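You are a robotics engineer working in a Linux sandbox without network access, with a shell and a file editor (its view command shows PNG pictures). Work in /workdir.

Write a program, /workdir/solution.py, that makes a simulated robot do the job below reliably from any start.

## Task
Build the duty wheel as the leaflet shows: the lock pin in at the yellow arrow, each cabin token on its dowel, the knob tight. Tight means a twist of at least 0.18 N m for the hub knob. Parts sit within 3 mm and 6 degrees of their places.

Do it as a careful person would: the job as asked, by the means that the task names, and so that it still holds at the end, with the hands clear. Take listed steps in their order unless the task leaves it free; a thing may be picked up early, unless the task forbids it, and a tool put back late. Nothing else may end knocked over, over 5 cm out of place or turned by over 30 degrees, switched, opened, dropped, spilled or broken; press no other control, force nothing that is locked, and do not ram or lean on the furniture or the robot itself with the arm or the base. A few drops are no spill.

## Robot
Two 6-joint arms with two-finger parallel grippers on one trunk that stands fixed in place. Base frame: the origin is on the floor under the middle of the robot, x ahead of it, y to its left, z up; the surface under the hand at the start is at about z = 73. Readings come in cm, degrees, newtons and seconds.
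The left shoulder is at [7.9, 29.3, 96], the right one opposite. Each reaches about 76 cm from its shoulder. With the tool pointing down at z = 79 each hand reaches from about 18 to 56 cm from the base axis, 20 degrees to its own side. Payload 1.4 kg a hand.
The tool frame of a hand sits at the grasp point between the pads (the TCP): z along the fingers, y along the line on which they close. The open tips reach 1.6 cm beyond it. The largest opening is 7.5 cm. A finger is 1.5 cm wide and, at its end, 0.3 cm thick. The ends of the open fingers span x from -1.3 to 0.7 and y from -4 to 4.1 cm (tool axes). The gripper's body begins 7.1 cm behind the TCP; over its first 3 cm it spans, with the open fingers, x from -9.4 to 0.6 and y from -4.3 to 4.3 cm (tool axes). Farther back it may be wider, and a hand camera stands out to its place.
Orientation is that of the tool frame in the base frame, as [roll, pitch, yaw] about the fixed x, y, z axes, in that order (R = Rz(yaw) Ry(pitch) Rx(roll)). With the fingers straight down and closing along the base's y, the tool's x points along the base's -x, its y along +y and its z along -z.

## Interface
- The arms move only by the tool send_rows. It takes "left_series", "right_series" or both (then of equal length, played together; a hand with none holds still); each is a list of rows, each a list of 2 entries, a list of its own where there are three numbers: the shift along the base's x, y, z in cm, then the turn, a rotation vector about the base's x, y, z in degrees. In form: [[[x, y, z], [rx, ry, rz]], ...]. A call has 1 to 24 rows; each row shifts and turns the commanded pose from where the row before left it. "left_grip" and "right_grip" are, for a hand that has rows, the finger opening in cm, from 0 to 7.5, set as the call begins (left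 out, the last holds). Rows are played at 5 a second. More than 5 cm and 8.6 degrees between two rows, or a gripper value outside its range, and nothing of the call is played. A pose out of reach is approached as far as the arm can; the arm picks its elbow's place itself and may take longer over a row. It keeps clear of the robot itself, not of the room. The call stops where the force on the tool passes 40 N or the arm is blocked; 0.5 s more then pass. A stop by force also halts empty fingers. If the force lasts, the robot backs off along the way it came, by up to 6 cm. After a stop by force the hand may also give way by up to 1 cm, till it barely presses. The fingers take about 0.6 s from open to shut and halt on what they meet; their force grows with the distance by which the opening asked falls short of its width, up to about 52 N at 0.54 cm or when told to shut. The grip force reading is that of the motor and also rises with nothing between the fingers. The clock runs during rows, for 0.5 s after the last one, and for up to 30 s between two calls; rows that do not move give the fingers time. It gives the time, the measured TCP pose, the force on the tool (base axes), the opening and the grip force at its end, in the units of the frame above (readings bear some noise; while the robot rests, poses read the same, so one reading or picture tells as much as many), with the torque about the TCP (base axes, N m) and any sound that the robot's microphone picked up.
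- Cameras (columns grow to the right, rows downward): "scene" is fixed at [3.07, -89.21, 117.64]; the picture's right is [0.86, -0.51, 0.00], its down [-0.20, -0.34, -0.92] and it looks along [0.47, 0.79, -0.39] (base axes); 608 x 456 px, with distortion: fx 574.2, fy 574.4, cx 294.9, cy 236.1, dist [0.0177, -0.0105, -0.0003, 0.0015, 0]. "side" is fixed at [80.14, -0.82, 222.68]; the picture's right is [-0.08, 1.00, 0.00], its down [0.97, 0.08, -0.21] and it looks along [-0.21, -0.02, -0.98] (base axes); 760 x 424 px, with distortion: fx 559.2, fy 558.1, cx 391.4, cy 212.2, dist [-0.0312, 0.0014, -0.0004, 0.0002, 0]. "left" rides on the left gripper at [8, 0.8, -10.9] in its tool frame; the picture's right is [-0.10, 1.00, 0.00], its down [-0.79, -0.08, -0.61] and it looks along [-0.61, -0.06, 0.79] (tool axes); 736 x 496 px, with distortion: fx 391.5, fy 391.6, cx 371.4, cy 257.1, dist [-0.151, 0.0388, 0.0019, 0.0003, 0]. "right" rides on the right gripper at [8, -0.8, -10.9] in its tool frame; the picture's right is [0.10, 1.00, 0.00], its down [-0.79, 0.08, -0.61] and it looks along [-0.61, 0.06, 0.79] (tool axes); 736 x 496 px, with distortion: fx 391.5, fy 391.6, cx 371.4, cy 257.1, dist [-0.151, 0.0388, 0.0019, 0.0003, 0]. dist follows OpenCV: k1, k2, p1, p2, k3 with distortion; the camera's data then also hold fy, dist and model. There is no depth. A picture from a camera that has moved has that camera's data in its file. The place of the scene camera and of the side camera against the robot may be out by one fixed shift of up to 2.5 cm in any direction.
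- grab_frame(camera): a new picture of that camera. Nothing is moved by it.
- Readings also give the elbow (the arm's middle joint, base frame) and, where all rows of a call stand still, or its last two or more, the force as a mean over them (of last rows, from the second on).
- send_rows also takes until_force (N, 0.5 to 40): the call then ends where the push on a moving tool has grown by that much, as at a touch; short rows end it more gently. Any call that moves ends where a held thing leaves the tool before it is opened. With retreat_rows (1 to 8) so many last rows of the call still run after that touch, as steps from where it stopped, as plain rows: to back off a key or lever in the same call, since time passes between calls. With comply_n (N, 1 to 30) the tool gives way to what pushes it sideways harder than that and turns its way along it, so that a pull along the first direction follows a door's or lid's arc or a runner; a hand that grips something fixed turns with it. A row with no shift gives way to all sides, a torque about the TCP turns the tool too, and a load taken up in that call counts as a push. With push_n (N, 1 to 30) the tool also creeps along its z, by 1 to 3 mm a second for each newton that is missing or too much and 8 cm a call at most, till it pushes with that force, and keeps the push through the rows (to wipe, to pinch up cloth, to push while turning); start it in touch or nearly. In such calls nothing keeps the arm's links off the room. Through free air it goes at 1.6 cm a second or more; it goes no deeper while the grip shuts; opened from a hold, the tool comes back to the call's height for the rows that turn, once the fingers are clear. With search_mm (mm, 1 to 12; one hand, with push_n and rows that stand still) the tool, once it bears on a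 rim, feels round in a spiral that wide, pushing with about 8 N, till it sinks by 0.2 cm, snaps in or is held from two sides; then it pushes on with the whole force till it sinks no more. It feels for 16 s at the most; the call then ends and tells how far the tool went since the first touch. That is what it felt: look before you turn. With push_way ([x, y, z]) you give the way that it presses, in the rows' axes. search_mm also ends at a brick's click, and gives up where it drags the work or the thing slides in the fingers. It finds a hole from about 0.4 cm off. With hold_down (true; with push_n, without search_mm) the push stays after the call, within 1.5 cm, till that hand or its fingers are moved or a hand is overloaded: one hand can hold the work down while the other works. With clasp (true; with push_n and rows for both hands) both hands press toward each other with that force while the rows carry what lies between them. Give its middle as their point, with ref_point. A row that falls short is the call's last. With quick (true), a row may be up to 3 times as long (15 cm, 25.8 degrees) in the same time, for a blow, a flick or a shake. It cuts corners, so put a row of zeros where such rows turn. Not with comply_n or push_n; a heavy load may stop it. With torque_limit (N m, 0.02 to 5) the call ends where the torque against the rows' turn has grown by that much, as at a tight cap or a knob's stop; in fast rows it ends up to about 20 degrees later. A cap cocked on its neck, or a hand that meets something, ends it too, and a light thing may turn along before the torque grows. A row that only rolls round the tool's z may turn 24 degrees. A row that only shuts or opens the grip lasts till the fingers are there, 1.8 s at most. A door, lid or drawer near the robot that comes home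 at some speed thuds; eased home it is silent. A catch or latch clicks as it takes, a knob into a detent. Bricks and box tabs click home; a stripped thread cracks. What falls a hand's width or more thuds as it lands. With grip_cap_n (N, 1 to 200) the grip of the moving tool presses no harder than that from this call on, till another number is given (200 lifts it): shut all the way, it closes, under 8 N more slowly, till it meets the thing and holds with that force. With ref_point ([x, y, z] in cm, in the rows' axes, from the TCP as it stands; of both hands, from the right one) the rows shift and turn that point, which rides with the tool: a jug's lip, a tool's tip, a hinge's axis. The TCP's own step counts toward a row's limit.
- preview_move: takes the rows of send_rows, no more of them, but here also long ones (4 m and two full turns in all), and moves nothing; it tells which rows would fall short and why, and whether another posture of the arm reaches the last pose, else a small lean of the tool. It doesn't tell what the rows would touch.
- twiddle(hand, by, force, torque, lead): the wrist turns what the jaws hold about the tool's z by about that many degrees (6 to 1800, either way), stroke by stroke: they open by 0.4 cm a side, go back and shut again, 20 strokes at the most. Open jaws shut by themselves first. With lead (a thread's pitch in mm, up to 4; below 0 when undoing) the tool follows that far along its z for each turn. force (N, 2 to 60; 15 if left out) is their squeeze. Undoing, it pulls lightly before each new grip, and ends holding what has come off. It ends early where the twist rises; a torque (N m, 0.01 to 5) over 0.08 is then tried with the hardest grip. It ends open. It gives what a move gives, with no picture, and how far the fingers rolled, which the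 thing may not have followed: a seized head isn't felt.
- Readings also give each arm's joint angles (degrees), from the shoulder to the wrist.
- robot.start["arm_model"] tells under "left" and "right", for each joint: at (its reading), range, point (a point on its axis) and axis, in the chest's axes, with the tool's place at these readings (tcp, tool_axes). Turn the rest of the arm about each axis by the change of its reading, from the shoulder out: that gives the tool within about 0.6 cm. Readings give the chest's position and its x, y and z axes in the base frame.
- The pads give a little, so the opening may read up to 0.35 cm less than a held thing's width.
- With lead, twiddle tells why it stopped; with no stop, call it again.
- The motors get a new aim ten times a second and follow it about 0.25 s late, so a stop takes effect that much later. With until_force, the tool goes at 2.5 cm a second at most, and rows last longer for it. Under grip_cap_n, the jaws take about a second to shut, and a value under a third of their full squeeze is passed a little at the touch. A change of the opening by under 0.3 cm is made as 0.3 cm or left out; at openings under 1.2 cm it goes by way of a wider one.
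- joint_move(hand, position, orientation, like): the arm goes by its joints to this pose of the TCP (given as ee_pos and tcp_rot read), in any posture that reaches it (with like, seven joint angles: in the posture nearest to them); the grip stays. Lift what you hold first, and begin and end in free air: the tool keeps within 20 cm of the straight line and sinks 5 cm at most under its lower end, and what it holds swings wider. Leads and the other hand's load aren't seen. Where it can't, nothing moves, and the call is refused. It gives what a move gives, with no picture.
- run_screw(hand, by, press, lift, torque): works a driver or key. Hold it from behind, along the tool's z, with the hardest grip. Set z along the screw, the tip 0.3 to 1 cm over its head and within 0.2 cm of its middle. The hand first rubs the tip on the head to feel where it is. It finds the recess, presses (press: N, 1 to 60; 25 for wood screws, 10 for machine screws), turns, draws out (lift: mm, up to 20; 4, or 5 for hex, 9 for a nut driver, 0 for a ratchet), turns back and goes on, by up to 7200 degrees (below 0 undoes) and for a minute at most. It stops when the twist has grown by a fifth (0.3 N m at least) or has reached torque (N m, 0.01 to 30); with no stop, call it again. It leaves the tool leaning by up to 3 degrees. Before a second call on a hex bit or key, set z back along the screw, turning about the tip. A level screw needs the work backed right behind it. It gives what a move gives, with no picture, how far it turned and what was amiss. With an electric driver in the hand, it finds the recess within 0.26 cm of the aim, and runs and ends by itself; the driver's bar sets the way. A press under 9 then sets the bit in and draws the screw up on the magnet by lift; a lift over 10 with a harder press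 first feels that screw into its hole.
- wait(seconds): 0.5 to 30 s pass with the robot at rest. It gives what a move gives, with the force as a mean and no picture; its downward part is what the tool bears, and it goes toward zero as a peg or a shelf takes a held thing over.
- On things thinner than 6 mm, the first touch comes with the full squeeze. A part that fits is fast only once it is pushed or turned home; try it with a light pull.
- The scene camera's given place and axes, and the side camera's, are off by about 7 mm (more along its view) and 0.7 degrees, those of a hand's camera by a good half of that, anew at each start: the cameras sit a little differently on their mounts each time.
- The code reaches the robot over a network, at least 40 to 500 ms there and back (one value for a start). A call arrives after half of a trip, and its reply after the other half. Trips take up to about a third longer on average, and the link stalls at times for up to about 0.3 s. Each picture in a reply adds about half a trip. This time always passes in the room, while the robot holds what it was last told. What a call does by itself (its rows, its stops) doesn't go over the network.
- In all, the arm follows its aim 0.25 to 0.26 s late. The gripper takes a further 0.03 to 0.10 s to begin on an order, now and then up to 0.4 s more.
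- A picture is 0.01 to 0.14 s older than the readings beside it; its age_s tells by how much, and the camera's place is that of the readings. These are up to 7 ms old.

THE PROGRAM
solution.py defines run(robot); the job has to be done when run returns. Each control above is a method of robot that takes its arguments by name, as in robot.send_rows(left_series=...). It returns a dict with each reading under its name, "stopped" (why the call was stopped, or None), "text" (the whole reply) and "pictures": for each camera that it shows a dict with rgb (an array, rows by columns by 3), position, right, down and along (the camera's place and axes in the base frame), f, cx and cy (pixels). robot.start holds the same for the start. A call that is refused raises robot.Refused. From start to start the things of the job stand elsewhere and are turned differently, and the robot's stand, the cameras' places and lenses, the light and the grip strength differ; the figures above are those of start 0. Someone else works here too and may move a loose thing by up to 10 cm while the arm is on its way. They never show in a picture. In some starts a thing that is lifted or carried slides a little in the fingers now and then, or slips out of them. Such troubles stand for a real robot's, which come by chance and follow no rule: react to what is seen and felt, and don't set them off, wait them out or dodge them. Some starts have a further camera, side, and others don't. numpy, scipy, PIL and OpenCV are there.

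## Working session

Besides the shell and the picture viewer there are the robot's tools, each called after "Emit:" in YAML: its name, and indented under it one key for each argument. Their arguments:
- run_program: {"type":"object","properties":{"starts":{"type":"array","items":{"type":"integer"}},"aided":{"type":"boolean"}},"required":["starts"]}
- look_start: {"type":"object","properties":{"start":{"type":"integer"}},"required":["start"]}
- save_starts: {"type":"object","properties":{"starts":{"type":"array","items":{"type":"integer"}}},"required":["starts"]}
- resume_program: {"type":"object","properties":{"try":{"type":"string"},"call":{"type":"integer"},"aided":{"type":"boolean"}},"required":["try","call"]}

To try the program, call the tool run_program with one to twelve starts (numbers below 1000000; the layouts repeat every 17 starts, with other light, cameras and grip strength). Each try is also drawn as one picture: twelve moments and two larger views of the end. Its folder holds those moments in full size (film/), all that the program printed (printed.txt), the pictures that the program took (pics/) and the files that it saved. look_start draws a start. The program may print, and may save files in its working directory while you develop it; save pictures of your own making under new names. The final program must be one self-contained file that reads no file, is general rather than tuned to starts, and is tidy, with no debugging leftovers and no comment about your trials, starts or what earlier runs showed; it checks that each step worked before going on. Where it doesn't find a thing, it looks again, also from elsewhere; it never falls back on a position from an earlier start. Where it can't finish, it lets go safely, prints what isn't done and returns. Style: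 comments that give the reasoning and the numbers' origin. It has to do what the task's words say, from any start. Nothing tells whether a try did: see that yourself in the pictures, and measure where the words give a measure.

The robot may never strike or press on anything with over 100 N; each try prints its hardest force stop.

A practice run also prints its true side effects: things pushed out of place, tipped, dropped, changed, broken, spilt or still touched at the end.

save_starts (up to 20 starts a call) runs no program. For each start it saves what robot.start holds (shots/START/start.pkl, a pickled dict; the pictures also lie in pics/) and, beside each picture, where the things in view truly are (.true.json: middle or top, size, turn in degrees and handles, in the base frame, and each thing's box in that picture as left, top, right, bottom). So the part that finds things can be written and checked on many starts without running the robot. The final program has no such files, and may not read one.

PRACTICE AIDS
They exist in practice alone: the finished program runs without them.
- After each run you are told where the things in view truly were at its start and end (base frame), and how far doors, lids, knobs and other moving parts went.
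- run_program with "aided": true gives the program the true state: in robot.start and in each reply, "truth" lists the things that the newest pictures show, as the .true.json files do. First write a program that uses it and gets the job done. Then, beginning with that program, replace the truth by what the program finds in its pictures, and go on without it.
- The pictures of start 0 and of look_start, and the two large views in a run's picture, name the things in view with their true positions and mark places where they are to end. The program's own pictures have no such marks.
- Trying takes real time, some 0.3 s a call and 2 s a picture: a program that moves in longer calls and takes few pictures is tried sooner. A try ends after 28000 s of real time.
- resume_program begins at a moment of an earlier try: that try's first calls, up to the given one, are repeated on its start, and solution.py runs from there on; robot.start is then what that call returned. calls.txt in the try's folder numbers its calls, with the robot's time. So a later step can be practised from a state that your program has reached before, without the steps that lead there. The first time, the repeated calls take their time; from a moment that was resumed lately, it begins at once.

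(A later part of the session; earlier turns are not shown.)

```bash
cd /workdir; cat src/80_work.py
```

```text
THREAD = 0.125  # the knob sinks by so many cm a turn
KNOB_ON = 4.8  # its foot's height over the board when it has only been set on the stud
# Sideways shifts (cm) of the tries to enter a part.  Its chamfer takes up 0.14, so rings 0.17 apart leave no gap.
TRIES = [rot_z(angle) @ [radius, 0, 0] for radius, angles in
         ((0, (0, 0)), (0.17, (0, 180, 60, 240, 120, 300)), (0.34, range(0, 360, 40))) for angle in angles]
ROCKING = [np.array([x, y, 0]) for x, y in ((0, 0), (0, 1), (0, 1), (0, 0), (0, -1), (0, -1), (0, 0),
                                            (1, 0), (1, 0), (0, 0), (-1, 0), (-1, 0), (0, 0))]


class Job(Table):
    """Picking parts up and putting them on the wheel."""

    def __init__(self, robot):
        super().__init__(robot)
        self.grasp = None  # the one in use
        self.failures = []  # the grasps that came to nothing
        self.near = None  # where the part in work was last
        self.aligned = self.tight = self.audited = False
        self.knob_height = KNOB_ON

    # ---- planning

    def grasps(self, name):
        """All grasps of a part with their costs.  Upright is best; the more like a failed one, the worse."""
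        for hand, pitch in itertools.product(self.hands, PITCHES):
            failed = sum(0.4 + 0.6 * (abs(grasp.pitch - pitch) < 6) for grasp in self.failures
                         if grasp.name == name and grasp.hand is hand)
            # Beyond 42 degrees the camera is so low that it sees a flat part only from the side.
            low = max(pitch - 42, 0) / 5 * (name != "pin")
            yield abs(pitch) / 30 + low + max(failed - 1, 0), Grasp(hand, name, pitch)

    def routes(self, name, start, end):
        """Cost, grasp and the two yaws of each way to take a part from one place to another."""
        solids = self.solids(name)
        for cost, grasp in self.grasps(name):
            takes = grasp.stances(start, solids, grasp.opening, grasp.rise)
            puts = grasp.stances(end, solids, grasp.width + 1.1, ENTRY[name] - SEAT[name] + 2) if takes else []
            for (take, take_yaw), (put, put_yaw) in itertools.product(takes, puts):
                yield cost + take + put, grasp, take_yaw, put_yaw

    def plan(self, name):
        """The best route to the part's seat, or else to a clear spot from which there is a good one.

        Returns the route and that spot, or None if there is no way.
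        """
        part, seat = self.loose[name], self.board.at(self.seat(name))
        start = np.r_[part.place[:2], self.level_at(part.place)]

        def cost(route):
            # The disc is best turned to the arrow on its way; what is left has to be turned on the stud.
            return route[0] + (name == "disc") * abs(wrap(part.yaw + route[3] - route[2] - self.board.yaw)) / 60

        def best(a, b):
            return min(self.routes(name, a, b), key=cost, default=(np.inf,))

        direct = best(start, seat)
        options = [(direct[0], direct, None)]
        detour = 3.0 if name == "pin" else 1.5  # the pin stands badly
        if direct[0] > 1.6 + detour:
            for spot in self.clear_spots(name):
                first = best(start, spot)
                if first[0] < np.inf:
                    options.append((0.5 * first[0] + best(spot, seat)[0] + detour, first, spot))
        total, route, spot = min(options, key=lambda option: option[0])
        return (route, spot) if total < np.inf else None

    def above(self, hand, point, place, axes, rise):
        """Joints for a pose so high over a place, drawn back toward the shoulder as far as reach demands."""
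        back = rot_z(hand.bearing(place)) @ [-1, 0, 0]
        for distance in np.arange(0, 8, 0.5):
            q = hand.joints_for(point, place + rise * UP + distance * back, axes)
            if q is not None:
                return q
        raise Trouble(f"the {hand.side} hand cannot get over its work")

    # ---- taking and leaving

    def lift(self, hand, point, straight, rise):
        """Take a point of the tool straight up until clear, then on to the whole rise."""
        place, axes = hand.pose.at(point), hand.pose.axes
        path = [hand.reach(point, place + height * UP, axes) for height in np.arange(0.3, straight + 0.5, 0.8)]
        end = self.above(hand, point, place, axes, max(rise, straight + 1))
        hand.follow(path + joint_path(path[-1], end)[1:])

    def sight(self, view, name, leeway):
        """A loose part where it was last seen, give or take the leeway, or else wherever it now is nearby."""
        guess = self.loose.pop(name)
        if name == "disc":
            pose = fit_disc(view, guess, (leeway, leeway, 0.2, 0.4, 0.4, 4))
            pose.score = pose.share
        else:
            nearer = [silhouette(view, pose, PROFILE[other]) for other, pose in self.loose.items()
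                      if other != "disc" and norm(pose.place - view.place) < norm(guess.place - view.place)]
            clear = view.screened(grown(sum(nearer, np.zeros_like(view.hidden)), 6))
            pose = max((fit_part(clear, guess, name, leeway, (20, 12, 7, 4, 2.5, 2)[skip:]) for skip in range(3)),
                       key=lambda pose: pose.score + 0.3 * pose.share)
        if pose.score < 0.72:
            nearby = [other for other in self.spot(view, name) if norm(other.place - guess.place) < 16]
            pose = nearby[0] if nearby else pose
        keep(f"{name} {pose.score:.2f}", view, pose)
        if pose.score < 0.42 and pose.share < 0.6:  # the hand's own shadow can leave nothing but the outline
            raise Trouble(f"the {name} is not where it was")
        self.loose[name] = pose
        return pose

    def approach(self, grasp, yaw, opening):
        """Come over a part and look at it; False if it or a neighbour has been moved since the plan was made."""
        hand, name = grasp.hand, grasp.name
        self.give_way_to(hand)
        self.travel(hand, self.above(hand, grasp.foot, self.loose[name].place, grasp.axes(yaw), 6.5), opening)
        before = dict(self.loose)
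        view = hand.look()
        self.refresh(view)
        part = self.sight(view, name, 1.0)
        trace("far", part.place, part.score)
        return all(norm(pose.place - before[other].place) < 2 for other, pose in self.loose.items()
                   if norm(pose.place - part.place) < 18)

    def pick(self, grasp, yaw):
        hand, name, axes = grasp.hand, grasp.name, grasp.axes(yaw)
        part = self.loose[name]
        for height, slack in ((0.7, 0), (0, 1), (0, 1), (0, 1), (0, 1.3), (0, 1.3), (0, 1.7), (0, 2.2)):
            hand.lower(grasp.foot, part.place + height * UP, axes, grasp.rise - height)
            last, part = part, self.sight(hand.look(), name, 0.4)
            if norm(part.place - last.place) > 1.2:
                raise Trouble(f"the {name} has been moved")
            miss = (part.place - hand.pose.at(grasp.foot)) @ rot_z(yaw)
            trace("near", part.place, part.score, "miss", miss + height * UP, "J3 %.0f" % hand.q[2])
            if (np.abs(miss) < slack * np.array([0.22, 0.3, 0.17])).all():
                break
            if height or -0.6 < miss[2] < grasp.height - 0.05:  # the tips touch neither table nor part
                hand.learn()
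        else:
            raise Trouble(f"the fingers do not get round the {name}")
        if not hand.shut(grasp.width, 45):
            raise Trouble(f"the fingers missed the {name}")
        grasp.held, grasp.origin = hand.pose.inverse() * part, (part.place, yaw)
        grasp.held.place[1] = 0
        del self.loose[name]
        self.lift(grasp.hand, grasp.foot, 3 if name == "pin" else 1.5, 6)
        self.feel(grasp)

    def feel(self, grasp):
        """The fingers go on closing when a part has slipped out of them."""
        if grasp.hand.opening < grasp.width - 0.6:
            raise Trouble(f"the {grasp.name} has slipped out")

    def release(self, grasp):
        """Take the push off first, or the hand would spring on as it lets go."""
        grasp.hand.grip(None, 2)
        grasp.hand.grip(grasp.width + 1.1, 4)
        grasp.held = None
        self.lift(grasp.hand, grasp.foot, grasp.rise - 1, 6)

    def carry(self, grasp, place, yaw, rise):
        load = grasp.held.at(lathe(PROFILE[grasp.name] + SHANK * (grasp.name == "pin"), count=24))
        self.travel(grasp.hand, self.above(grasp.hand, grasp.held.place, place, grasp.axes(yaw), rise), load=load)

    def see_held(self, grasp, view, covered=None):
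        """Measure how the part sits in the fingers; returns its pose in this view."""
        name, local, last = grasp.name, view.within(view.tool), grasp.held
        self.feel(grasp)

        def refit(slide, swing, reach):
            # The pads centre and square the part, but it can slide along them and swing about their axis.
            leeway = [slide, slide / 4, slide, 3 * slide, swing, 3 * slide]
            return fit(local, last, lambda pose: part_marks(local, pose, name), leeway,
                       [r for r in (30, 16, 9, 6, 4, 2.5, 2) if r <= reach], covered)

        def merit(pose):
            # A wide search may catch an edge or a shadow behind the part, so the farther it leads, the better it has to do.
            return pose.share - 0.35 * norm(pose.place - last.place) - 0.03 * angle_between(pose.axes[:, 2], last.axes[:, 2])

        if name == "disc":
            best = fit_disc(local, last, [0.3] * 3 + [2, 2, 3])
        else:
            best = max((refit(0.25, swing, reach) for swing in (0.05, 4) for reach in (4, 9, 16, 30)), key=merit)
            if grasp.measured:  # it seldom moves, and shadows near the seat would only blur what is known
                still = refit(1e-3, 1e-3, 2)
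                best = best if merit(best) > still.share + 0.15 else still
        keep(f"held {best.share:.2f} {best.count}", view, best)
        grasp.held, grasp.measured = best, best.share > 0.8 or grasp.measured
        trace("  held", grasp.held.place - grasp.foot, "up", turn_of(turn_onto(grasp.axes(0).T @ UP, grasp.held.axes[:, 2]))[:2], best.share, best.count)
        return view.tool * best

    def set_down(self, grasp, spot, yaw):
        hand, name = grasp.hand, grasp.name
        self.carry(grasp, spot, yaw, 5)
        view = hand.look()
        part = self.see_held(grasp, view)
        axes = turn_onto(part.axes[:, 2], UP) @ view.tool.axes
        hand.rehearse(grasp.held.place, spot, axes)
        hand.lower(grasp.held.place, spot, axes, 2.5, 0.3)
        self.loose[name] = Pose([*hand.pose.at(grasp.held.place)[:2], spot[2]], rot_z((hand.pose * grasp.held).yaw))
        self.release(grasp)
        self.sight(hand.look(), name, 0.5)

    def draw_near(self, name):
        """Drag a part that lies at the end of the arm's reach, with the shut fingertips pressed on its top."""
        part = self.loose[name]
        hand = self.nearest_first(part.place)[0]
        yaw, outer = hand.bearing(part.place), 1 if hand.side == "left" else -1
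        # Rolled a quarter turn, the hand has its camera beside it instead of below, and reaches 4 cm farther.
        axes, tip = tool_axes(yaw, 52) @ rot_z(90 * outer), np.array([0.1, -0.3 * outer, 1.7])
        inward = rot_z(yaw) @ [-1, 0, 0]
        self.give_way_to(hand)
        self.travel(hand, self.above(hand, tip, part.place + 3 * inward, axes, 8), 3.0)
        top = self.sight(hand.look(), name, 1.0).place + HEIGHT[name] * UP
        places = [top + inward * distance for distance in np.arange(0, PROFILE[name][-1][0] - 0.3, 0.2)]
        place = next((place for place in places if hand.joints_for(tip, place, axes) is not None), None)
        if place is None:
            raise Trouble(f"the {name} is out of reach")
        hand.shut(0, 20)
        hand.rehearse(tip, place, axes)
        keep("drag", hand.look())
        hand.lower(tip, place, axes, 2.5, 1.2)  # the arm gives 3 N for each centimetre
        keep("drag", hand.look())
        trace("drag", hand.pose.at(tip) - place, hand.reply[hand.side + "_ft_force"], hand.q)
        hand.follow([hand.reach(tip, place - 1.2 * UP + distance * inward, axes) for distance in 7 * eased(10)])
        keep("drag", hand.look())
        trace("drag", hand.pose.at(tip) - place, hand.reply[hand.side + "_ft_force"], hand.q)
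        self.loose[name] = Pose(part.place + 6.5 * inward, part.axes)
        self.lift(hand, tip, 1, 6)

    # ---- putting on

    def lookalikes(self, view, name):
        """The stretch of the picture where a part shows no edge, because a like colour lies behind it."""
        covered = np.zeros_like(view.hidden)
        if name == "pin":
            covered += silhouette(view, self.board * self.disc, [(1.3, 0.5), (1.3, 0.9)], LOCK[:2])
        for other in set(LOOKALIKES.get(name, ())) & set(self.built):
            covered += silhouette(view, self.board * Pose(self.seat(other)), PROFILE[other])
        return grown(covered, 4)

    def aim(self, grasp, wheel=None, touched=True):
        """One look at part and wheel: the wheel's pose, the part's foot on it, and tool axes that set it upright."""
        view = grasp.hand.look()
        part = self.see_held(grasp, view, self.lookalikes(view, grasp.name))
        if wheel is None:
            wheel = self.locate(view, grown(silhouette(view, part, PROFILE[grasp.name]), 4), touched)
        trace("  at", (wheel.local(part.place) - self.seat(grasp.name)) @ wheel.axes.T, "lean", angle_between(part.axes[:, 2], wheel.axes[:, 2]),
              "wheel", wheel.place, wheel.lean, wheel.share, wheel.count, "F", grasp.hand.reply[grasp.hand.side + "_ft_force"], "J3 %.0f" % grasp.hand.q[2])
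        return wheel, wheel.local(part.place), turn_onto(part.axes[:, 2], wheel.axes[:, 2]) @ view.tool.axes

    def enter(self, grasp, yaw, known=None):
        """Try the way down in the air until it ends true, then go on down it.

        A part that lands on the rim only rests there lightly, and is tried again a little aside.
        """
        hand, name = grasp.hand, grasp.name
        entry = np.r_[self.seat(name)[:2], ENTRY[name]]
        self.carry(grasp, self.board.at(entry), yaw, 2.8)
        wheel, foot, axes = self.aim(grasp, known, False)
        # A part for the stud is taken past its step in the same go, while the hand still runs true.
        sink = 0.7 if name == "knob" else entry[2] - STEP + 0.4 if entry[2] > STEP else 1.0
        for shift in TRIES:
            for _ in range(4):
                hand.rehearse(grasp.held.place, wheel.at(entry + shift), axes)
                wheel, foot, axes = self.aim(grasp, known, False)
                if norm((foot - entry - shift)[:2]) < 0.2 and abs(foot[2] - entry[2] - 0.7) < 0.35:
                    break
            hand.lower(grasp.held.place, wheel.at(entry + shift), axes, 2.5, sink)
            foot = self.aim(grasp, known)[1]
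            # The knob sinks by only 0.23 cm before it is turned, so it also has to be seen centred.
            sunk = entry[2] - foot[2]
< truncated lines 269-302 >
...elf.release(grasp)
                return turned
            self.lift(hand, grasp.held.place, BOARD_TOP + ENTRY[name] + 0.5 - (hand.pose * grasp.held).place[2], 0)
        raise Trouble(f"the {name} does not go home")

    def seated(self, view, name):
        """The wheel's pose, and the height of the part's foot if the view shows it on its peg."""
        wheel, seat = self.locate(view), self.seat(name)
        if name == "knob":
            seat[2] = self.knob_height
        part = fit_part(view, wheel * Pose(seat), name, 0.07, (10, 6, 4, 2.5, 2), self.lookalikes(view, name))
        keep(f"done {part.score:.2f}", view, part)
        foot = wheel.local(part.place)
        trace("done", name, foot - seat, foot[2], part.score, part.share)
        return wheel, foot[2] if part.score > 0.45 and (np.abs(foot - seat) < 0.3).all() else None

    def in_place(self, name, view=None):
        """Whether a part is seen on its peg, in the view given or in one of four taken from elsewhere."""
        place = self.board.at(self.seat(name))
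        others = filter(None, (self.overlook(hand, place, distance, yaw) for distance in (26, 32, 40)
                               for hand in self.nearest_first(place) for yaw in (0, 50)))
        views = itertools.chain(filter(None, [view]), itertools.islice(others, 4))
        return any(self.seated(seen, name)[1] is not None for seen in views)

    def check(self, name, view):
        if not self.in_place(name, view):
            self.built.remove(name)
            self.dropped.add(name)
            self.near = self.board.at(self.seat(name))
            raise Trouble(f"the {name} did not stay in its place")

    # ---- the disc

    def measure_disc(self, view):
        """Fit board and disc each by itself, to learn how the disc is turned on its stud."""
        rough = fit(view, self.board * self.disc, lambda pose: mounted_rim_marks(view, pose),
                    [0.5, 0.5, 0.3, 0.5, 0.5, 1], (25, 12, 6))
        disc = fit_near(view, rough * self.disc.inverse(), lambda pose: self.wheel_marks(view, pose)[1],
                        [0.5, 0.5, 0.3, 0.5, 0.5, 3])
        board = fit_near(view, Pose(disc.place, self.board.axes), lambda pose: self.wheel_marks(view, pose)[0],
                         [0.15, 0.15, 0.25, 0.4, 0.4, 1.5])
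        keep("disc", view, disc, board)
        seen = board.inverse() * disc * self.disc
        trace("disc", seen.place, seen.yaw, seen.lean, disc.share, disc.count, board.share, board.count)
        if min(disc.share, board.share) < 0.6 or norm(seen.place - SEAT["disc"] * UP) > 0.6:
            raise Trouble("the disc is not down on its stud")
        self.board = lying(board)
        self.disc = Pose(SEAT["disc"] * UP, rot_z(seen.yaw))
        return board * seen

    def twisting_stance(self, name):
        """The grasp that can turn a part on the stud through the widest angle, and its least and greatest yaw."""
        place, solids = self.board.at(self.seat(name)), self.solids(name)
        options = []
        for cost, grasp in self.grasps(name):
            stances = grasp.stances(place, solids, grasp.opening, grasp.rise)
            yaws = sorted(yaw for cost, yaw in stances if cost < 2.4)
            for run in np.split(yaws, np.flatnonzero(np.diff(yaws) > 11) + 1):
                if len(run) > 4:
                    options.append((min(run[-1] - run[0], 150) - 30 * (cost + stances[0][0]), grasp, run[0], run[-1]))
        if not options:
            raise Trouble(f"no hand can turn the {name}")
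        return max(options, key=lambda option: option[0])[1:]

    def turn_disc(self):
        grasp, low, high = self.twisting_stance("disc")
        self.grasp, hand = grasp, grasp.hand
        self.give_way_to(hand)
        for _ in range(8):
            by = float(np.clip(-self.disc.yaw, low - high, high - low))
            yaw = (low + high - by) / 2
            place = self.board.at(self.seat("disc"))
            self.travel(hand, self.above(hand, grasp.foot, place, grasp.axes(yaw), 7), grasp.opening, but="disc")
            disc = self.measure_disc(hand.look())
            self.aligned = abs(self.disc.yaw) < 0.7
            if self.aligned:
                return
            by = float(np.clip(-self.disc.yaw, low - high, high - low))
            hand.settle(grasp.foot, disc.place + 0.2 * UP, grasp.axes(yaw), 4.2)
            if not hand.shut(grasp.width, 20):
                raise Trouble("the fingers missed the hub")
            start = hand.pose
            hand.twist(grasp.foot, start.at(grasp.foot), start.axes, by, step=5)
            turned = turn_of(hand.pose.axes @ start.axes.T)[2]
            trace("turned", by, turned)
            self.disc = Pose(self.disc.place, rot_z(turned) @ self.disc.axes)
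            self.release(grasp)
        raise Trouble("the red hole does not come to the arrow")

    # ---- the knob

    def see_knob(self, hand):
        """Where the knob's foot is.  Its height is reckoned from the turns, and corrected where it shows."""
        wheel, height = self.seated(hand.look(), "knob")
        if height is not None:
            self.knob_height += 0.7 * (height - self.knob_height)
        return wheel.at(self.knob_height * UP)

    def screw_knob(self):
        """Run the knob down its thread stroke by stroke, then tighten it.

        The grip serves as a slip clutch.  At 8 N it lets go at some 0.15 N m, far too little to turn the board along.
        """
        grasp, low, high = self.twisting_stance("knob")
        self.grasp, hand = grasp, grasp.hand
        stroke, middle = min(high - low, 180), (low + high) / 2
        point = grasp.foot - 0.25 * grasp.axes(0).T @ UP  # a little higher than for carrying, well clear of the hub
        first, sink = grasp.axes(middle + stroke / 2), THREAD * stroke / 360 * UP
        trace("screw", hand.side, grasp.pitch, low, high)
        self.give_way_to(hand)
        self.travel(hand, self.above(hand, point, self.board.at(KNOB_ON * UP), first, 4.5), 5.4, but="knob")
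        hand.settle(point, self.see_knob(hand), first, 3.2)
        # What the hand misses by at the start of a stroke, and how far the knob seems to move in the
        # course of one: that is the error left in the arm's calibration, and the stroke follows it.
        lead, drift = np.zeros(3), np.zeros(3)
        for count in range(int(9 * 360 / stroke)):  # the knob needs 5.6 turns
            place = self.see_knob(hand)
            miss = place - hand.pose.at(point)
            trace("   miss", miss, "board", self.board.place, self.board.yaw)
            lead += 0.7 * miss * (count > 0)
            if norm(miss * [1, 1, 0.6]) > 0.55:
                self.lift(hand, point, 1.5, 0)
                hand.settle(point, place, first, 3.2)
            if not hand.shut(grasp.width, 8):
                raise Trouble("the fingers missed the knob")
            hand.twist(point, place, first, -stroke, drift - sink)
            trace("   stroke", drift, hand.pose.at(point) - place, "F", hand.reply[hand.side + "_ft_force"], "T", hand.reply[hand.side + "_wrist_torque"], hand.reply[hand.side + "_grasp_force"])
            hand.grip(5.4, 2)
            self.knob_height = max(self.knob_height - sink[2], SEAT["knob"])
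            if count < 2:
                drift = (self.see_knob(hand) - place) * [1, 1, 0]
            if self.knob_height > SEAT["knob"] + 0.05 and count * stroke < 6 * 360:
                hand.twist(point, place + drift, rot_z(-stroke) @ first, stroke, lead - drift - sink)
                continue
            for to, shift in ((grasp.axes(middle + 20), drift / 2), (first, lead - sink)):
                start = hand.pose
                hand.twist(point, start.at(point), start.axes, turn_of(to @ start.axes.T)[2], place + shift - start.at(point))
                if to is not first and self.tighten(grasp, point, place + shift, to):
                    return self.release(grasp)
        raise Trouble("the knob does not come tight")

    def tighten(self, grasp, point, place, axes):
        """Turn on in short steps with a firm grip; True if the twist then shows that the knob is tight.

        A seated knob's twist rises by 0.02 N m a degree, and at 0.6 the board would turn along.  Up to
        0.12 of the reading is the joints' friction, so it has to pass 0.33 for the 0.18 that is asked.
        """
        hand, twist = grasp.hand, 0.0
        if not hand.shut(grasp.width, 36):
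            raise Trouble("the fingers missed the knob")
        for turned in range(0, 42, 6):
            hand.twist(point, place, rot_z(-turned) @ axes, -6, step=2.5)
            twist = max(twist, hand.reply[hand.side + "_wrist_torque"][2])
            trace("   TWIST", hand.reply[hand.side + "_wrist_torque"], "lag", turn_of(hand.pose.axes @ (rot_z(-turned - 6) @ axes).T), hand.reply[hand.side + "_grasp_force"])
            if twist > 0.38 or turned >= 12 and twist < 0.17:
                break
        self.tight = twist > 0.33
        if self.tight:
            print(f"The knob was tightened to a reading of {twist:.2f} N m.")
        else:
            hand.grip(None, 2)
            hand.grip(5.4, 3)
        return self.tight

    # ---- the steps in their order

    def add(self, name):
        """Take the part one step toward its seat."""
        if name not in self.loose:
            if name in self.dropped and name != "disc" and self.in_place(name):
                return self.built.append(name)
            self.search(name, self.near)
        self.near = self.loose[name].place
        # Beyond 66 cm the elbow would be too straight to aim well.  The pin would topple if it were dragged.
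        distance = min(hand.distance(self.near) for hand in self.hands) * (name not in ("pin", "disc"))
        plan = self.plan(name) if distance < 66 else None
        if plan is None:
            trace("=====", name, "DRAG")
            if distance < 52:
                raise Trouble(f"no hand can get at the {name}")
            return self.draw_near(name)
        route, spot = plan
        cost, grasp, take_yaw, put_yaw = route
        self.grasp, hand, known = grasp, grasp.hand, None
        trace("=====", name, cost, hand.side, grasp.pitch, take_yaw, put_yaw, spot)
        if name == "disc" and spot is None:
            # The disc will hide the board from this hand's camera, so the way down is tried without it.
            self.give_way_to(hand)
            place = self.board.at(ENTRY[name] * UP)
            self.travel(hand, self.above(hand, grasp.foot, place, grasp.axes(put_yaw), 2.7), grasp.opening)
            hand.rehearse(grasp.foot, place, grasp.axes(put_yaw))
            known = self.locate(hand.look(), least=0.75)
        if not self.approach(grasp, take_yaw, grasp.opening):
            return
        self.pick(grasp, take_yaw)
        if spot is not None:
            return self.set_down(grasp, spot, put_yaw)
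        turned = self.put_on(grasp, put_yaw, known)
        self.built.append(name)
        if name == "disc":
            self.disc = Pose(SEAT[name] * UP, rot_z(turned))
            self.measure_disc(hand.look())
        else:
            self.check(name, hand.look())

    def audit(self):
        """A last look at what lies open, in case a hand has brushed it since."""
        hand = self.nearest_first(self.board.place)[0]
        view = self.overlook(hand, self.board.at(0.4 * LOCK), 34)
        for name in ("pin", *TOKENS):
            self.check(name, view)
        self.audited = True

    def recover(self):
        """Get the hand clear and empty after a step has gone wrong."""
        grasp, self.grasp = self.grasp, None
        if grasp is not None:
            hand, name = grasp.hand, grasp.name
            self.failures.append(grasp)
            self.aligned &= name != "pin"
            foot = hand.pose.at(grasp.foot)
            on_stud = norm(self.board.local(foot)[:2]) < 3
            # A knob that has caught its thread would take the whole wheel along, so it is left where it is.
            caught = name == "knob" and on_stud and foot[2] < BOARD_TOP + ENTRY[name] + 0.4
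            holding = grasp.held is not None and hand.opening > grasp.width - 0.6 and not caught
            if not holding:
                if grasp.held is not None:
                    self.near, grasp.held = foot, None
                    self.dropped.add(name)
                hand.grip(grasp.opening)
            self.lift(grasp.hand, grasp.foot, max(BOARD_TOP + 5.5 - foot[2], 0.5) if on_stud else 3, 5)
            if holding:
                self.grasp = grasp
                self.set_down(grasp, *grasp.origin)
        if any(hand.astray for hand in self.hands):
            for hand in self.hands:  # a stop sets back the commands of both arms
                self.park(hand)
                hand.regain()
        if self.lost:
            self.find_wheel()

    def next_step(self):
        """What the leaflet asks for next, in words and as a call; None when the wheel is built."""
        if not self.surveyed:
            return "find the board and the parts", self.survey
        for name in ORDER:
            if name == "pin" and name not in self.built and not self.aligned:
                return "turn the red hole to the arrow", self.turn_disc
            if name not in self.built:
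                return f"put on the {name}", functools.partial(self.add, name)
        if not self.tight:
            return "tighten the knob", self.screw_knob
        return None if self.audited else ("look the wheel over", self.audit)

    def attempt(self, action):
        """Run a step; False if it went wrong."""
        try:
            action()
            return True
        except (Trouble, self.robot.Refused) as trouble:
            trace("TROUBLE", trouble)
            print(f"Trouble: {trouble}.")
            return False

    def build(self):
        attempts = collections.Counter()
        while step := self.next_step():
            words, action = step
            attempts[words] += 1
            if attempts[words] > 9:
                return
            self.grasp = None
            checkpoint(self, f"{words.split()[0]}_{words.split()[-1]}{attempts[words]}")
            if not self.attempt(action) and not any(self.attempt(self.recover) for _ in range(3)):
                return

    def finish(self):
        """Leave the hands empty and clear of the table, and tell what is not done."""
        for hand in self.hands:
            if self.grasp and self.grasp.held and self.grasp.hand is hand:
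                self.attempt(functools.partial(self.release, self.grasp))
            self.attempt(functools.partial(self.park, hand))
        missing = [f"the {name} is not on" for name in ORDER if name not in self.built]
        missing += ["the knob is not tight"] * (not self.tight)
        print("Not done: " + ", ".join(missing) + "." if missing else "The duty wheel is built.")


def run(robot):
    job = Job(robot)
    job.build()
    job.finish()
```

```bash
cd /workdir; cat src/60_plan.py src/40_hand.py
```

```text
# ----------------------------------------------------------------- planning

class Solid:
    """An upright prism over a convex outline: something that the hand has to keep clear of."""

    def __init__(self, corners, top, taper=0.0):
        hull = cv2.convexHull(np.float32(corners)[:, :2].copy())[:, 0].astype(float)
        sides = np.roll(hull, -1, 0) - hull
        self.normals = sides[:, ::-1] * [1, -1] / np.linalg.norm(sides, axis=1, keepdims=True)
        self.distances = (self.normals * hull).sum(1)
        self.top, self.taper = top, taper

    def gap(self, points):
        beside = (points[:, :2] @ self.normals.T - self.distances).max(1) + self.taper * (points[:, 2] - TABLE)
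        return float(np.maximum(beside, points[:, 2] - self.top).min())


def clearance(points, solids):
    return min(solid.gap(points) for solid in solids)


def round_solid(pose, profile):
    return Solid(pose.at(lathe(profile, count=12)), pose.place[2] + profile[-1][1])


def slab(near, far, top):
    return Solid([[near, -99], [far, -99], [far, 99], [near, 99]], top)


# The deck that the arms stand on, and the arms' bases.
BODY = [slab(-20, 16.3, 84.8), slab(-20, 12.5, 100)]
# The robot itself keeps this box round the gripper out of this slab, as preview_move shows.
SHELL, DECK = np.array(list(itertools.product((-9.4, -4.4, 0.6), (-6, 0, 6), (-5, -12)))), slab(-20, 17.2, 86.8)


@functools.lru_cache(maxsize=64)
def hand_points(opening):
    """Points on fingers, gripper body and camera, in tool axes."""
    points = []
    for z in (1.7, 1.0, 0.3, -0.4, -1.1, -2.2, -3.6, -5.0, -6.5):
        thick = np.interp(-z, [-1.7, 1.04, 3.59, 4.8], [0.3, 0.8, 1.8, 2.6])
        back = np.interp(-z, [-1.7, -1.45, 2.15, 6.5], [-0.2, -0.9, -4.1, -8])
        for x, y in ((0.5, 0), (0.5, thick), (0.25 + back / 2, 0), (0.25 + back / 2, thick), (back, 0), (back, 0.4)):
            points += [(x, s * (y + opening / 2), z) for s in (1, -1)]
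    points += itertools.product((-9.4, -4.4, 0.6), (-5, -2.5, 0, 2.5, 5), (-7.1, -12))
    camera = [(2, -9.6), (4, -10.5), (6.3, -10.5), (8, -10.5), (9.7, -9.5), (11.1, -11.4), (7.7, -14)]
    return np.array(points + [(x, y, z) for x, z in camera for y in (-2.9, -1, 1, 2.9)], float)


class Grasp:
    """How a part stands in a hand that is pitched forward, and so has to be pitched to set it down."""

    # Width between the pads, opening to pass over it, and the fingertips' height over the part's foot.
    # The tips go as low as a thin part needs; on the pin they stay above its holder, in or beside which it stands.
    SIZES = {**{name: (4.2, 5.8, 0.35) for name in TOKENS},
             "spacer": (5.0, 6.6, 0.15), "collar": (2.8, 4.4, 0.15), "knob": (3.4, 5.0, 0.45),
             "disc": (3.2, 5.0, 1.15), "pin": (1.8, 3.6, 3.8)}

    def __init__(self, hand, name, pitch):
        self.hand, self.name, self.pitch = hand, name, pitch
        self.width, self.opening, self.height = self.SIZES[name]
        if pitch > 50 and name == "pin":  # the camera then hangs below the fingertips
            self.height += 0.6
        up = self.axes(0).T @ UP
        # The part's axis crosses the middle of the pad's end; the more the hand is pitched, the
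        # nearer that has to be to the corner which then hangs lowest.
        through = TIP + [-0.2 + 0.012 * min(pitch, 47), 0, 0]
        self.foot = through - up * (((through - FINGER) @ up).max() + self.height)
        self.held = None  # the part's pose in the tool frame, while it is in the fingers
        self.measured = False  # whether that pose has been seen since the fingers shut
        self.origin = None  # where and at what yaw it was picked up

    def axes(self, yaw):
        return tool_axes(yaw, self.pitch)

    @property
    def rise(self):
        """Height from which the open fingers come down, clear of the part's top while they still sway."""
        return max(HEIGHT[self.name] - self.height + 1.3, 2.5)

    def stance(self, place, yaw, solids, opening, rise):
        """Cost of holding the part at this place with the hand at this yaw; infinite if it cannot."""
        axes = self.axes(yaw)
        low = self.hand.joints_for(self.foot, place, axes)
        if low is None or self.hand.joints_for(self.foot, place + rise * UP, axes) is None:
            return np.inf
        points = (hand_points(opening) - self.foot) @ axes.T + place
        # What is behind the fingers should have 0.7 cm more room, for it sways more and is not seen.
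        swayed = points - np.outer(hand_points(opening)[:, 2] < -4, 0.7 * UP)
        room = clearance(swayed, solids)
        if swayed[:, 2].min() < TABLE - 0.3 or room < 0.1 and clearance(points, solids) < 0.1:
            return np.inf
        if DECK.gap(self.hand.as_read(low).at(SHELL)) < 0:
            return np.inf
        sight = np.linspace(place + self.height * UP, place + axes @ (self.hand.lens.place - self.foot), 12)
        screened = clearance(sight[2:], solids) < 0
        near_limit = np.maximum(8 - np.minimum(low - Q_LOW, Q_HIGH - low), 0).sum()
        stretch = max(62 - low[2] - min(self.hand.elbow_error(low), 0), 0) / 22  # a straight arm aims worse
        aside = wrap(yaw - self.hand.bearing(place)) / 70
        return aside ** 2 + 3 * max(1 - room, 0) ** 2 + 0.04 * near_limit + stretch ** 2 + 3 * screened

    def stances(self, place, solids, opening, rise):
        """Cost and yaw of all stances that serve, cheapest first."""
        yaws = self.hand.bearing(place) + np.r_[-100:101:10, -15:16:10]
        costs = [self.stance(place, yaw, solids, opening, rise) for yaw in yaws]
        return sorted((cost, yaw) for cost, yaw in zip(costs, yaws) if cost < np.inf)


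# Leaning back gets the camera clear of the deck; leaning forward adds reach, until it would touch the table.
PITCHES = (-30, -15, 0, 8, 15, 20, 25, 30, 35, 40, 44, 47, 50, 54, 57, 60, 63)


# --------------------------------------------------------------------- hand

# A finger's outline as the hand camera sees it, in tool axes with y from the pad's face.
FINGER = np.array([[0.49, 1.81, -3.59], [0.48, 0.76, -1.04], [0.46, 0.28, 1.7],
                   [0.46, 0.02, 1.76], [-0.9, -0.03, 1.45], [-4.06, 0.13, -2.15]])
TIP = np.array([0.0, 0.0, 1.6])
OPEN = 7.5
# How far (degrees) the command has to lead each joint to move it up or down its range.
# These are first values; each hand goes on to learn its own.
FRICTION = {1: np.array([0.35, 1.3, 0.95, 1.3, 1.0, 0.85]), -1: np.array([0.35, 2.0, 1.05, 1.3, 1.0, 0.85])}
UNCALIBRATED = np.zeros(12)
RUN_UP = np.array([0.6, 0.9, 0.9, 0.9, 0.9, 0.9])  # degrees that take up a joint's backlash, with a margin


def lens_mount(side):
    """The pose of a hand camera in its tool frame, as drawn."""
    s = 1 if side == "left" else -1
    u, _, vt = np.linalg.svd([[-0.0977 * s, -0.787, -0.6091], [0.9952, -0.0772 * s, -0.06 * s], [0, -0.6121, 0.7908]])
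    return Pose([8, 0.8 * s, -10.9], u @ vt)


def finger_marks(view, opening):
    pieces = []
    for s in (1, -1):
        corners = (FINGER + [0, opening / 2, 0]) * [1, s, 1]
        for k, count in ((0, 8), (1, 8), (3, 5), (4, 8)):
            a, b = corners[k:k + 2][::s]
            pieces.append(line(0.88 * a + 0.12 * b, 0.12 * a + 0.88 * b, count))
    return [Marks(*joined(pieces), -view.lightness(0), 0.12)]


class Hand:
    """One arm: its true pose from readings and calibration, and moves that allow for its friction."""

    def __init__(self, robot, side):
        self.robot, self.side = robot, side
        self.mount = lens_mount(side)
        self.adopt(UNCALIBRATED)
        self.gain = np.ones(3, np.float32)  # balances the camera's colours
        self.lead = {way: values.copy() for way, values in FRICTION.items()}
        self.ways, self.goal = np.ones(6), None
        self.note(robot.start)
        self.aimed, self.command, self.astray = self.q, self.as_read(self.q), False

    def adopt(self, errors):
        """Take on a calibration: six joint offsets, the camera's turn about the fingers and a small rest shift."""
        self.offsets = errors[:6]  # true joint angles less the read ones and the sag
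        self.shoulder = true_shoulder(self.side, self.offsets) + errors[9:]
        self.lens = Pose([0, 0, 0], turn(errors[6:9])) * self.mount  # the camera in the tool frame
        # The shoulder's drawn place less its calibrated one; until that is known, the worst case.
        self.zeroing = SHOULDER[self.side] - self.shoulder if errors.any() else np.array([3.0, 0, 0])

    def note(self, reply):
        """Take in a reply's readings.  The pose is given in finer steps than the angles, so both are used."""
        a, s = reply[self.side + "_joint angles"], 1 if self.side == "right" else -1
        q = np.array([s * a[0], a[1], a[3], a[4], s * (90 - a[5]), -s * a[6]], float)
        given = Pose(reply[self.side + "_ee_pos"],
                     Rotation.from_euler("xyz", reply[self.side + "_tcp_rot"], degrees=True).as_matrix())
        tool = forward(SHOULDER[self.side], q)
        jacobian = np.transpose([change(tool, forward(SHOULDER[self.side], q + step)) * 100 for step in np.eye(6) / 100])
        weight = np.array([4.0, 4, 4, 1, 1, 1])
        slope, miss = np.vstack([jacobian * weight[:, None], np.eye(6)]), np.r_[change(tool, given) * weight, np.zeros(6)]
        self.read = q + np.linalg.lstsq(slope, miss, rcond=None)[0]
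        self.opening = reply[self.side + "_grip_width"]
        self.reply = reply

    def true(self, read):
        return read + self.offsets + sag(read)

    def as_read(self, q):
        """The tool's pose as the robot reads it and takes it as a command, at these true angles."""
        return forward(SHOULDER[self.side], q - self.offsets - sag(q - self.offsets))

    @property
    def q(self):
        return self.true(self.read)

    @property
    def pose(self):
        return forward(self.shoulder, self.q)

    def elbow_error(self, q):
        """Degrees by which the elbow is bent more than q says, to make up for the zeroing (from camera views)."""
        return 3.8 * (self.zeroing @ rot_z(q[0])[:, 0]) / np.sin(np.radians(np.clip(q[2] - STRAIGHT, 12, 90)))

    def bearing(self, place):
        return heading(np.asarray(place) - self.shoulder)

    def distance(self, place):
        return norm((np.asarray(place) - self.shoulder)[:2])

    def joints_for(self, point, place, axes):
        """True joint angles that bring a point of the tool to a place; None if out of range."""
        q = inverse(self.shoulder, place - axes @ point, axes)
        return q if q is not None and (q > Q_LOW).all() and (q < Q_HIGH).all() else None

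    # ---- seeing

    def picture(self):
        return self.robot.grab_frame(camera=self.side)["pictures"][self.side]

    def look(self):
        return self.view_of(self.picture(), self.read)

    def view_of(self, picture, read):
        tool = forward(self.shoulder, self.true(read))
        view = View(picture, tool * self.lens)
        hidden = np.zeros_like(view.hidden)
        corners = np.vstack([FINGER[::-1], [[0.4, 2.6, -4.8], [0.4, 2.7, -6.5], [0.4, -0.1, -6.5], [-8, 0, -6.5]]])
        for s in (1, -1):
            finger = tool.at((corners + [0, self.opening / 2, 0]) * [1, s, 1])
            for convex in ([1, 2, 3, 4], [0, 1, 4, 5, 8], [0, 5, 6, 7, 8, 9]):
                paint(view, hidden, finger[convex])
        hidden[int(view.project(tool.at([0.4, 0, -5.6]))[1]):] = 1  # the gripper's body
        view.hidden = grown(hidden, 4)
        view.rgb *= self.gain
        view.hand, view.tool = self, tool
        view.gain, view.picture = self.gain, picture  # DEV
        return view

    def find_lens(self, pictures):
        """The camera sits some millimetres off its drawn place; the open fingers show by how much."""
        drawn, shifts = lens_mount(self.side), []
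        for picture in pictures:
            view = View(picture, drawn)
            pose = fit(view, Pose([0, 0, 0]), lambda _: finger_marks(view, OPEN),
                       [0.5] * 3 + [1e-3] * 3, (25, 14, 8, 4, 3))
            shifts.append((pose.share, pose.place))
        shifts.sort(key=lambda entry: -entry[0])
        shift = np.median([shift for _, shift in shifts[:max(3, len(shifts) // 2)]], axis=0)
        self.lens = self.mount = Pose(drawn.place - shift, drawn.axes)

    # ---- moving

    def paced(self, commands):
        """The commands, with more in between where the elbow needs time.

        Its error changes by no more than 6 degrees a second.  Taken faster, the hand strays by
        centimetres, unseen by the motors.
        """
        for q in commands:
            yield from np.linspace(self.aimed, q, int(abs(self.elbow_error(q) - self.elbow_error(self.aimed)) / 0.8) + 2)[1:]
            self.aimed = q

    def send(self, commands, opening=None, **options):
        """Play true joint angles as rows, one a row, with more in between where a row would be too long."""
        rows = []
        for q in self.paced(commands):
            goal = self.as_read(q)
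            way = change(self.command, goal)
            for left in range(int(max(norm(way[:3]) / 4.9, norm(way[3:]) / 8.4)) + 1, 0, -1):
                # Rows are rounded here, so that the command kept here stays that of the robot.
                way = change(self.command, goal) / left
                shift, spin = way[:3].round(2), way[3:].round(1)
                rows.append([shift.tolist(), spin.tolist()])
                self.command = Pose(self.command.place + shift, turn(spin) @ self.command.axes)
        if opening is not None:
            options[self.side + "_grip"] = float(np.clip(opening, 0, OPEN))
        for first in range(0, len(rows), 24):
            self.note(self.robot.send_rows(**{self.side + "_series": rows[first:first + 24]}, **options))
            if self.reply["stopped"] or "out of reach" in self.reply["text"]:
                self.aimed, self.command, self.astray = self.q, self.as_read(self.q), True
                raise Trouble(f"the {self.side} arm was stopped: {self.reply['stopped'] or 'out of reach'}")

    @property
    def rest(self):
        """The command in the middle of each joint's dead band, where nothing drives it."""
        return self.q + (FRICTION[1] - FRICTION[-1]) / 2

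    def leads(self, ways):
        return np.where(ways > 0, self.lead[1], -self.lead[-1])

    def follow(self, path, opening=None, **options):
        """Follow true joint angles, each joint led by as much as its friction holds it back."""
        path = np.array(path)
        ways = np.zeros_like(path)
        for joint in range(6):
            # A joint is only driven while it has 0.15 degrees or more to go in one direction.
            steps = np.diff(np.r_[self.q[joint], path[:, joint]])
            row = 0
            for way, run in itertools.groupby(np.sign(steps)):
                count = len(list(run))
                ways[row:row + count, joint] = way * (abs(steps[row:row + count].sum()) > 0.15)
                row += count
        slack = self.rest - self.q
        leads = np.where(ways != 0, self.leads(ways), slack)
        self.send([self.rest + 0.8 * (leads[0] - slack), *(path + leads), path[-1] + leads[-1]], opening, **options)

    def glide(self, q, opening=None):
        """Go straight through joint space, slowing at both ends."""
        self.follow(joint_path(self.q, q), opening)

    def reach(self, point, place, axes):
        """Joints for a pose near one that was planned; where the arm falls short, the hand is pitched to make up for it."""
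        forward_pitch = rot_z(self.bearing(place)) @ [0, -1, 0]
        for more in np.arange(0, 12, 0.25):
            pitched = turn(more * forward_pitch) @ axes
            q = inverse(self.shoulder, place - pitched @ point, pitched)
            if q is not None and q[2] > Q_LOW[2] - 5:
                return q
        raise Trouble("a place is out of reach")

    def slide(self, point, place, axes=None, step=1.5, spin_step=7.5, **options):
        """Take a point of the tool along a straight line, by step (cm) and spin_step (degrees) a row at most."""
        start = self.pose
        spin = np.zeros(3) if axes is None else turn_of(axes @ start.axes.T)
        way = place - start.at(point)
        self.follow([self.reach(point, start.at(point) + way * part, turn(spin * part) @ start.axes)
                     for part in eased(max(norm(way) / step, norm(spin) / spin_step))], **options)

    def twist(self, point, place, axes, by, shift=0.0, step=7.5):
        """From this pose, turn about the vertical through a point of the tool, shifting evenly on the way."""
        self.follow([self.reach(point, place + shift * part, rot_z(by * part) @ axes)
                     for part in eased(abs(by) / step)])

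    def lower(self, point, place, axes, rise, sink=0.0):
        """Bring a point of the tool down to a place from so high above it, and on by sink.

        Friction leaves a joint anywhere in a band of 1 to 3 degrees, but the same run-up
        leaves the fingertips at the same spot to half a millimetre.  So every joint gets one.
        """
        end = self.reach(point, place, axes)
        # A nearly straight elbow only lands true if it is still opening, so that arm comes in aslant.
        slant = UP - rot_z(end[0]) @ [0.35, 0, 0] * (end[2] < 46)

        def joints(height):
            return self.reach(point, place + height * (slant if height > 0 else UP), axes)

        # Joints that the way down hardly turns keep their direction from the last time.
        # They are set back, and catch up in its first 1.2 cm.
        last = end - joints(1.5)
        ways = self.ways = np.where(np.abs(last) > 0.15, np.sign(last), self.ways)
        setback = -ways * np.maximum(RUN_UP - ways * last, 0)
        top = joints(rise) + setback
        there, ahead = self.leads(top - self.q), self.leads(ways)
        rows = [q + there for q in joint_path(self.q, top)]
        rows += [top + there + share * (ahead - there) for share in (0, 0.4, 0.7, 0.9)]
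        rows += [joints(rise - way) + setback * max(1 - way / 1.2, 0) + ahead
                 for way in (rise + sink) * eased((rise + sink) / 0.7)]
        self.send(rows + rows[-1:])
        self.goal = end, point, place

    def learn(self):
        """Add what each joint fell short in the last lower(), if that ended in free air, to its lead."""
        end, point, place = self.goal
        # Half of a small miss is chance; a large one comes from the new posture or load.
        share = np.interp(norm(place - self.pose.at(point)), [0.1, 0.3], [0.55, 0.9])
        for way in (1, -1):
            lead = self.lead[way] + (self.ways == way) * way * share * (end - self.q)
            self.lead[way] = np.clip(lead, FRICTION[way] - 1.3, FRICTION[way] + 1.3)

    def rehearse(self, point, place, axes):
        """Come down as if to this place, but stop 0.7 cm over it and learn from that."""
        self.lower(point, place + 0.7 * UP, axes, 1.8)
        self.learn()

    def settle(self, point, place, axes, rise):
        """Come down round something with open fingers, until the readings are within 3.5 mm of the place."""
        self.rehearse(point, place + (rise - 2.5) * UP, axes)
        for _ in range(4):
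            self.lower(point, place, axes, rise)
            trace("   settle", place - self.pose.at(point), self.goal[0], self.goal[0] - self.q, self.ways, self.leads(self.ways), self.reply[self.side + "_ft_force"])
            if norm(place - self.pose.at(point)) < 0.35:
                return
            self.learn()
        raise Trouble(f"the {self.side} hand does not get to its place")

    def grip(self, opening, rows=4, **options):
        """Open or shut the fingers with the arm at rest."""
        self.send([self.rest] * rows, opening, **options)

    def shut(self, width, force):
        """Close the fingers with so many newtons; True if they then bear on something of this width."""
        self.grip(0, 4, grip_cap_n=force)
        for _ in range(3):  # now and then they start late
            if self.opening > width + 0.05:
                self.grip(None, 2)
        trace("grip", self.opening, self.reply[self.side + "_grasp_force"])
        return -0.45 < self.opening - width < 0.2  # the pads give up to 0.35 cm

    def regain(self):
        """After a stop the robot's command is only roughly known; a move to a given pose sets it anew."""
        goal = self.as_read(self.rest)
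        place, angles = goal.place.round(2), Rotation.from_matrix(goal.axes).as_euler("xyz", degrees=True).round(1)
        self.note(self.robot.joint_move(hand=self.side, position=place.tolist(), orientation=angles.tolist(),
                                        like=list(self.reply[self.side + "_joint angles"])))
        self.command = Pose(place, Rotation.from_euler("xyz", angles, degrees=True).as_matrix())
        self.lead = {way: values.copy() for way, values in FRICTION.items()}
        self.astray = False


def eased(rows):
    """Shares of a way, row by row: as fast as if it took so many rows, but gentle at both ends."""
    count = int(np.ceil(rows)) + 2
    speed = np.minimum(np.minimum(np.arange(count) + 1, np.arange(count)[::-1] + 0.5) / 2, 1)
    return np.cumsum(speed) / speed.sum()


def joint_path(a, b):
    stops = [forward(0, a + (b - a) * part) for part in np.linspace(0, 1, 6)]
    rows = 5 * max(max(norm(way[:3]) / 4, norm(way[3:]) / 7.5) for way in map(change, stops, stops[1:]))
    return [a + (b - a) * part for part in eased(rows)]


def table_gain(view):
    """Factors that bring the table, the commonest tan colour in front of the robot, to TABLE_RGB."""
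    colours, seen = view.plan(view.rgb, TABLE)
    colours = colours[seen & (np.abs(GRID[..., 1]) < 50) & (GRID[..., 0] > 20) & (GRID[..., 0] < 75)]
    r, g, b = colours.T
    tan = colours[(r > 1.05 * g) & (r < 1.5 * g) & (r > 1.3 * b)]
    return np.float32(TABLE_RGB / np.median(tan, axis=0)) if len(tan) else np.ones(3, np.float32)
```

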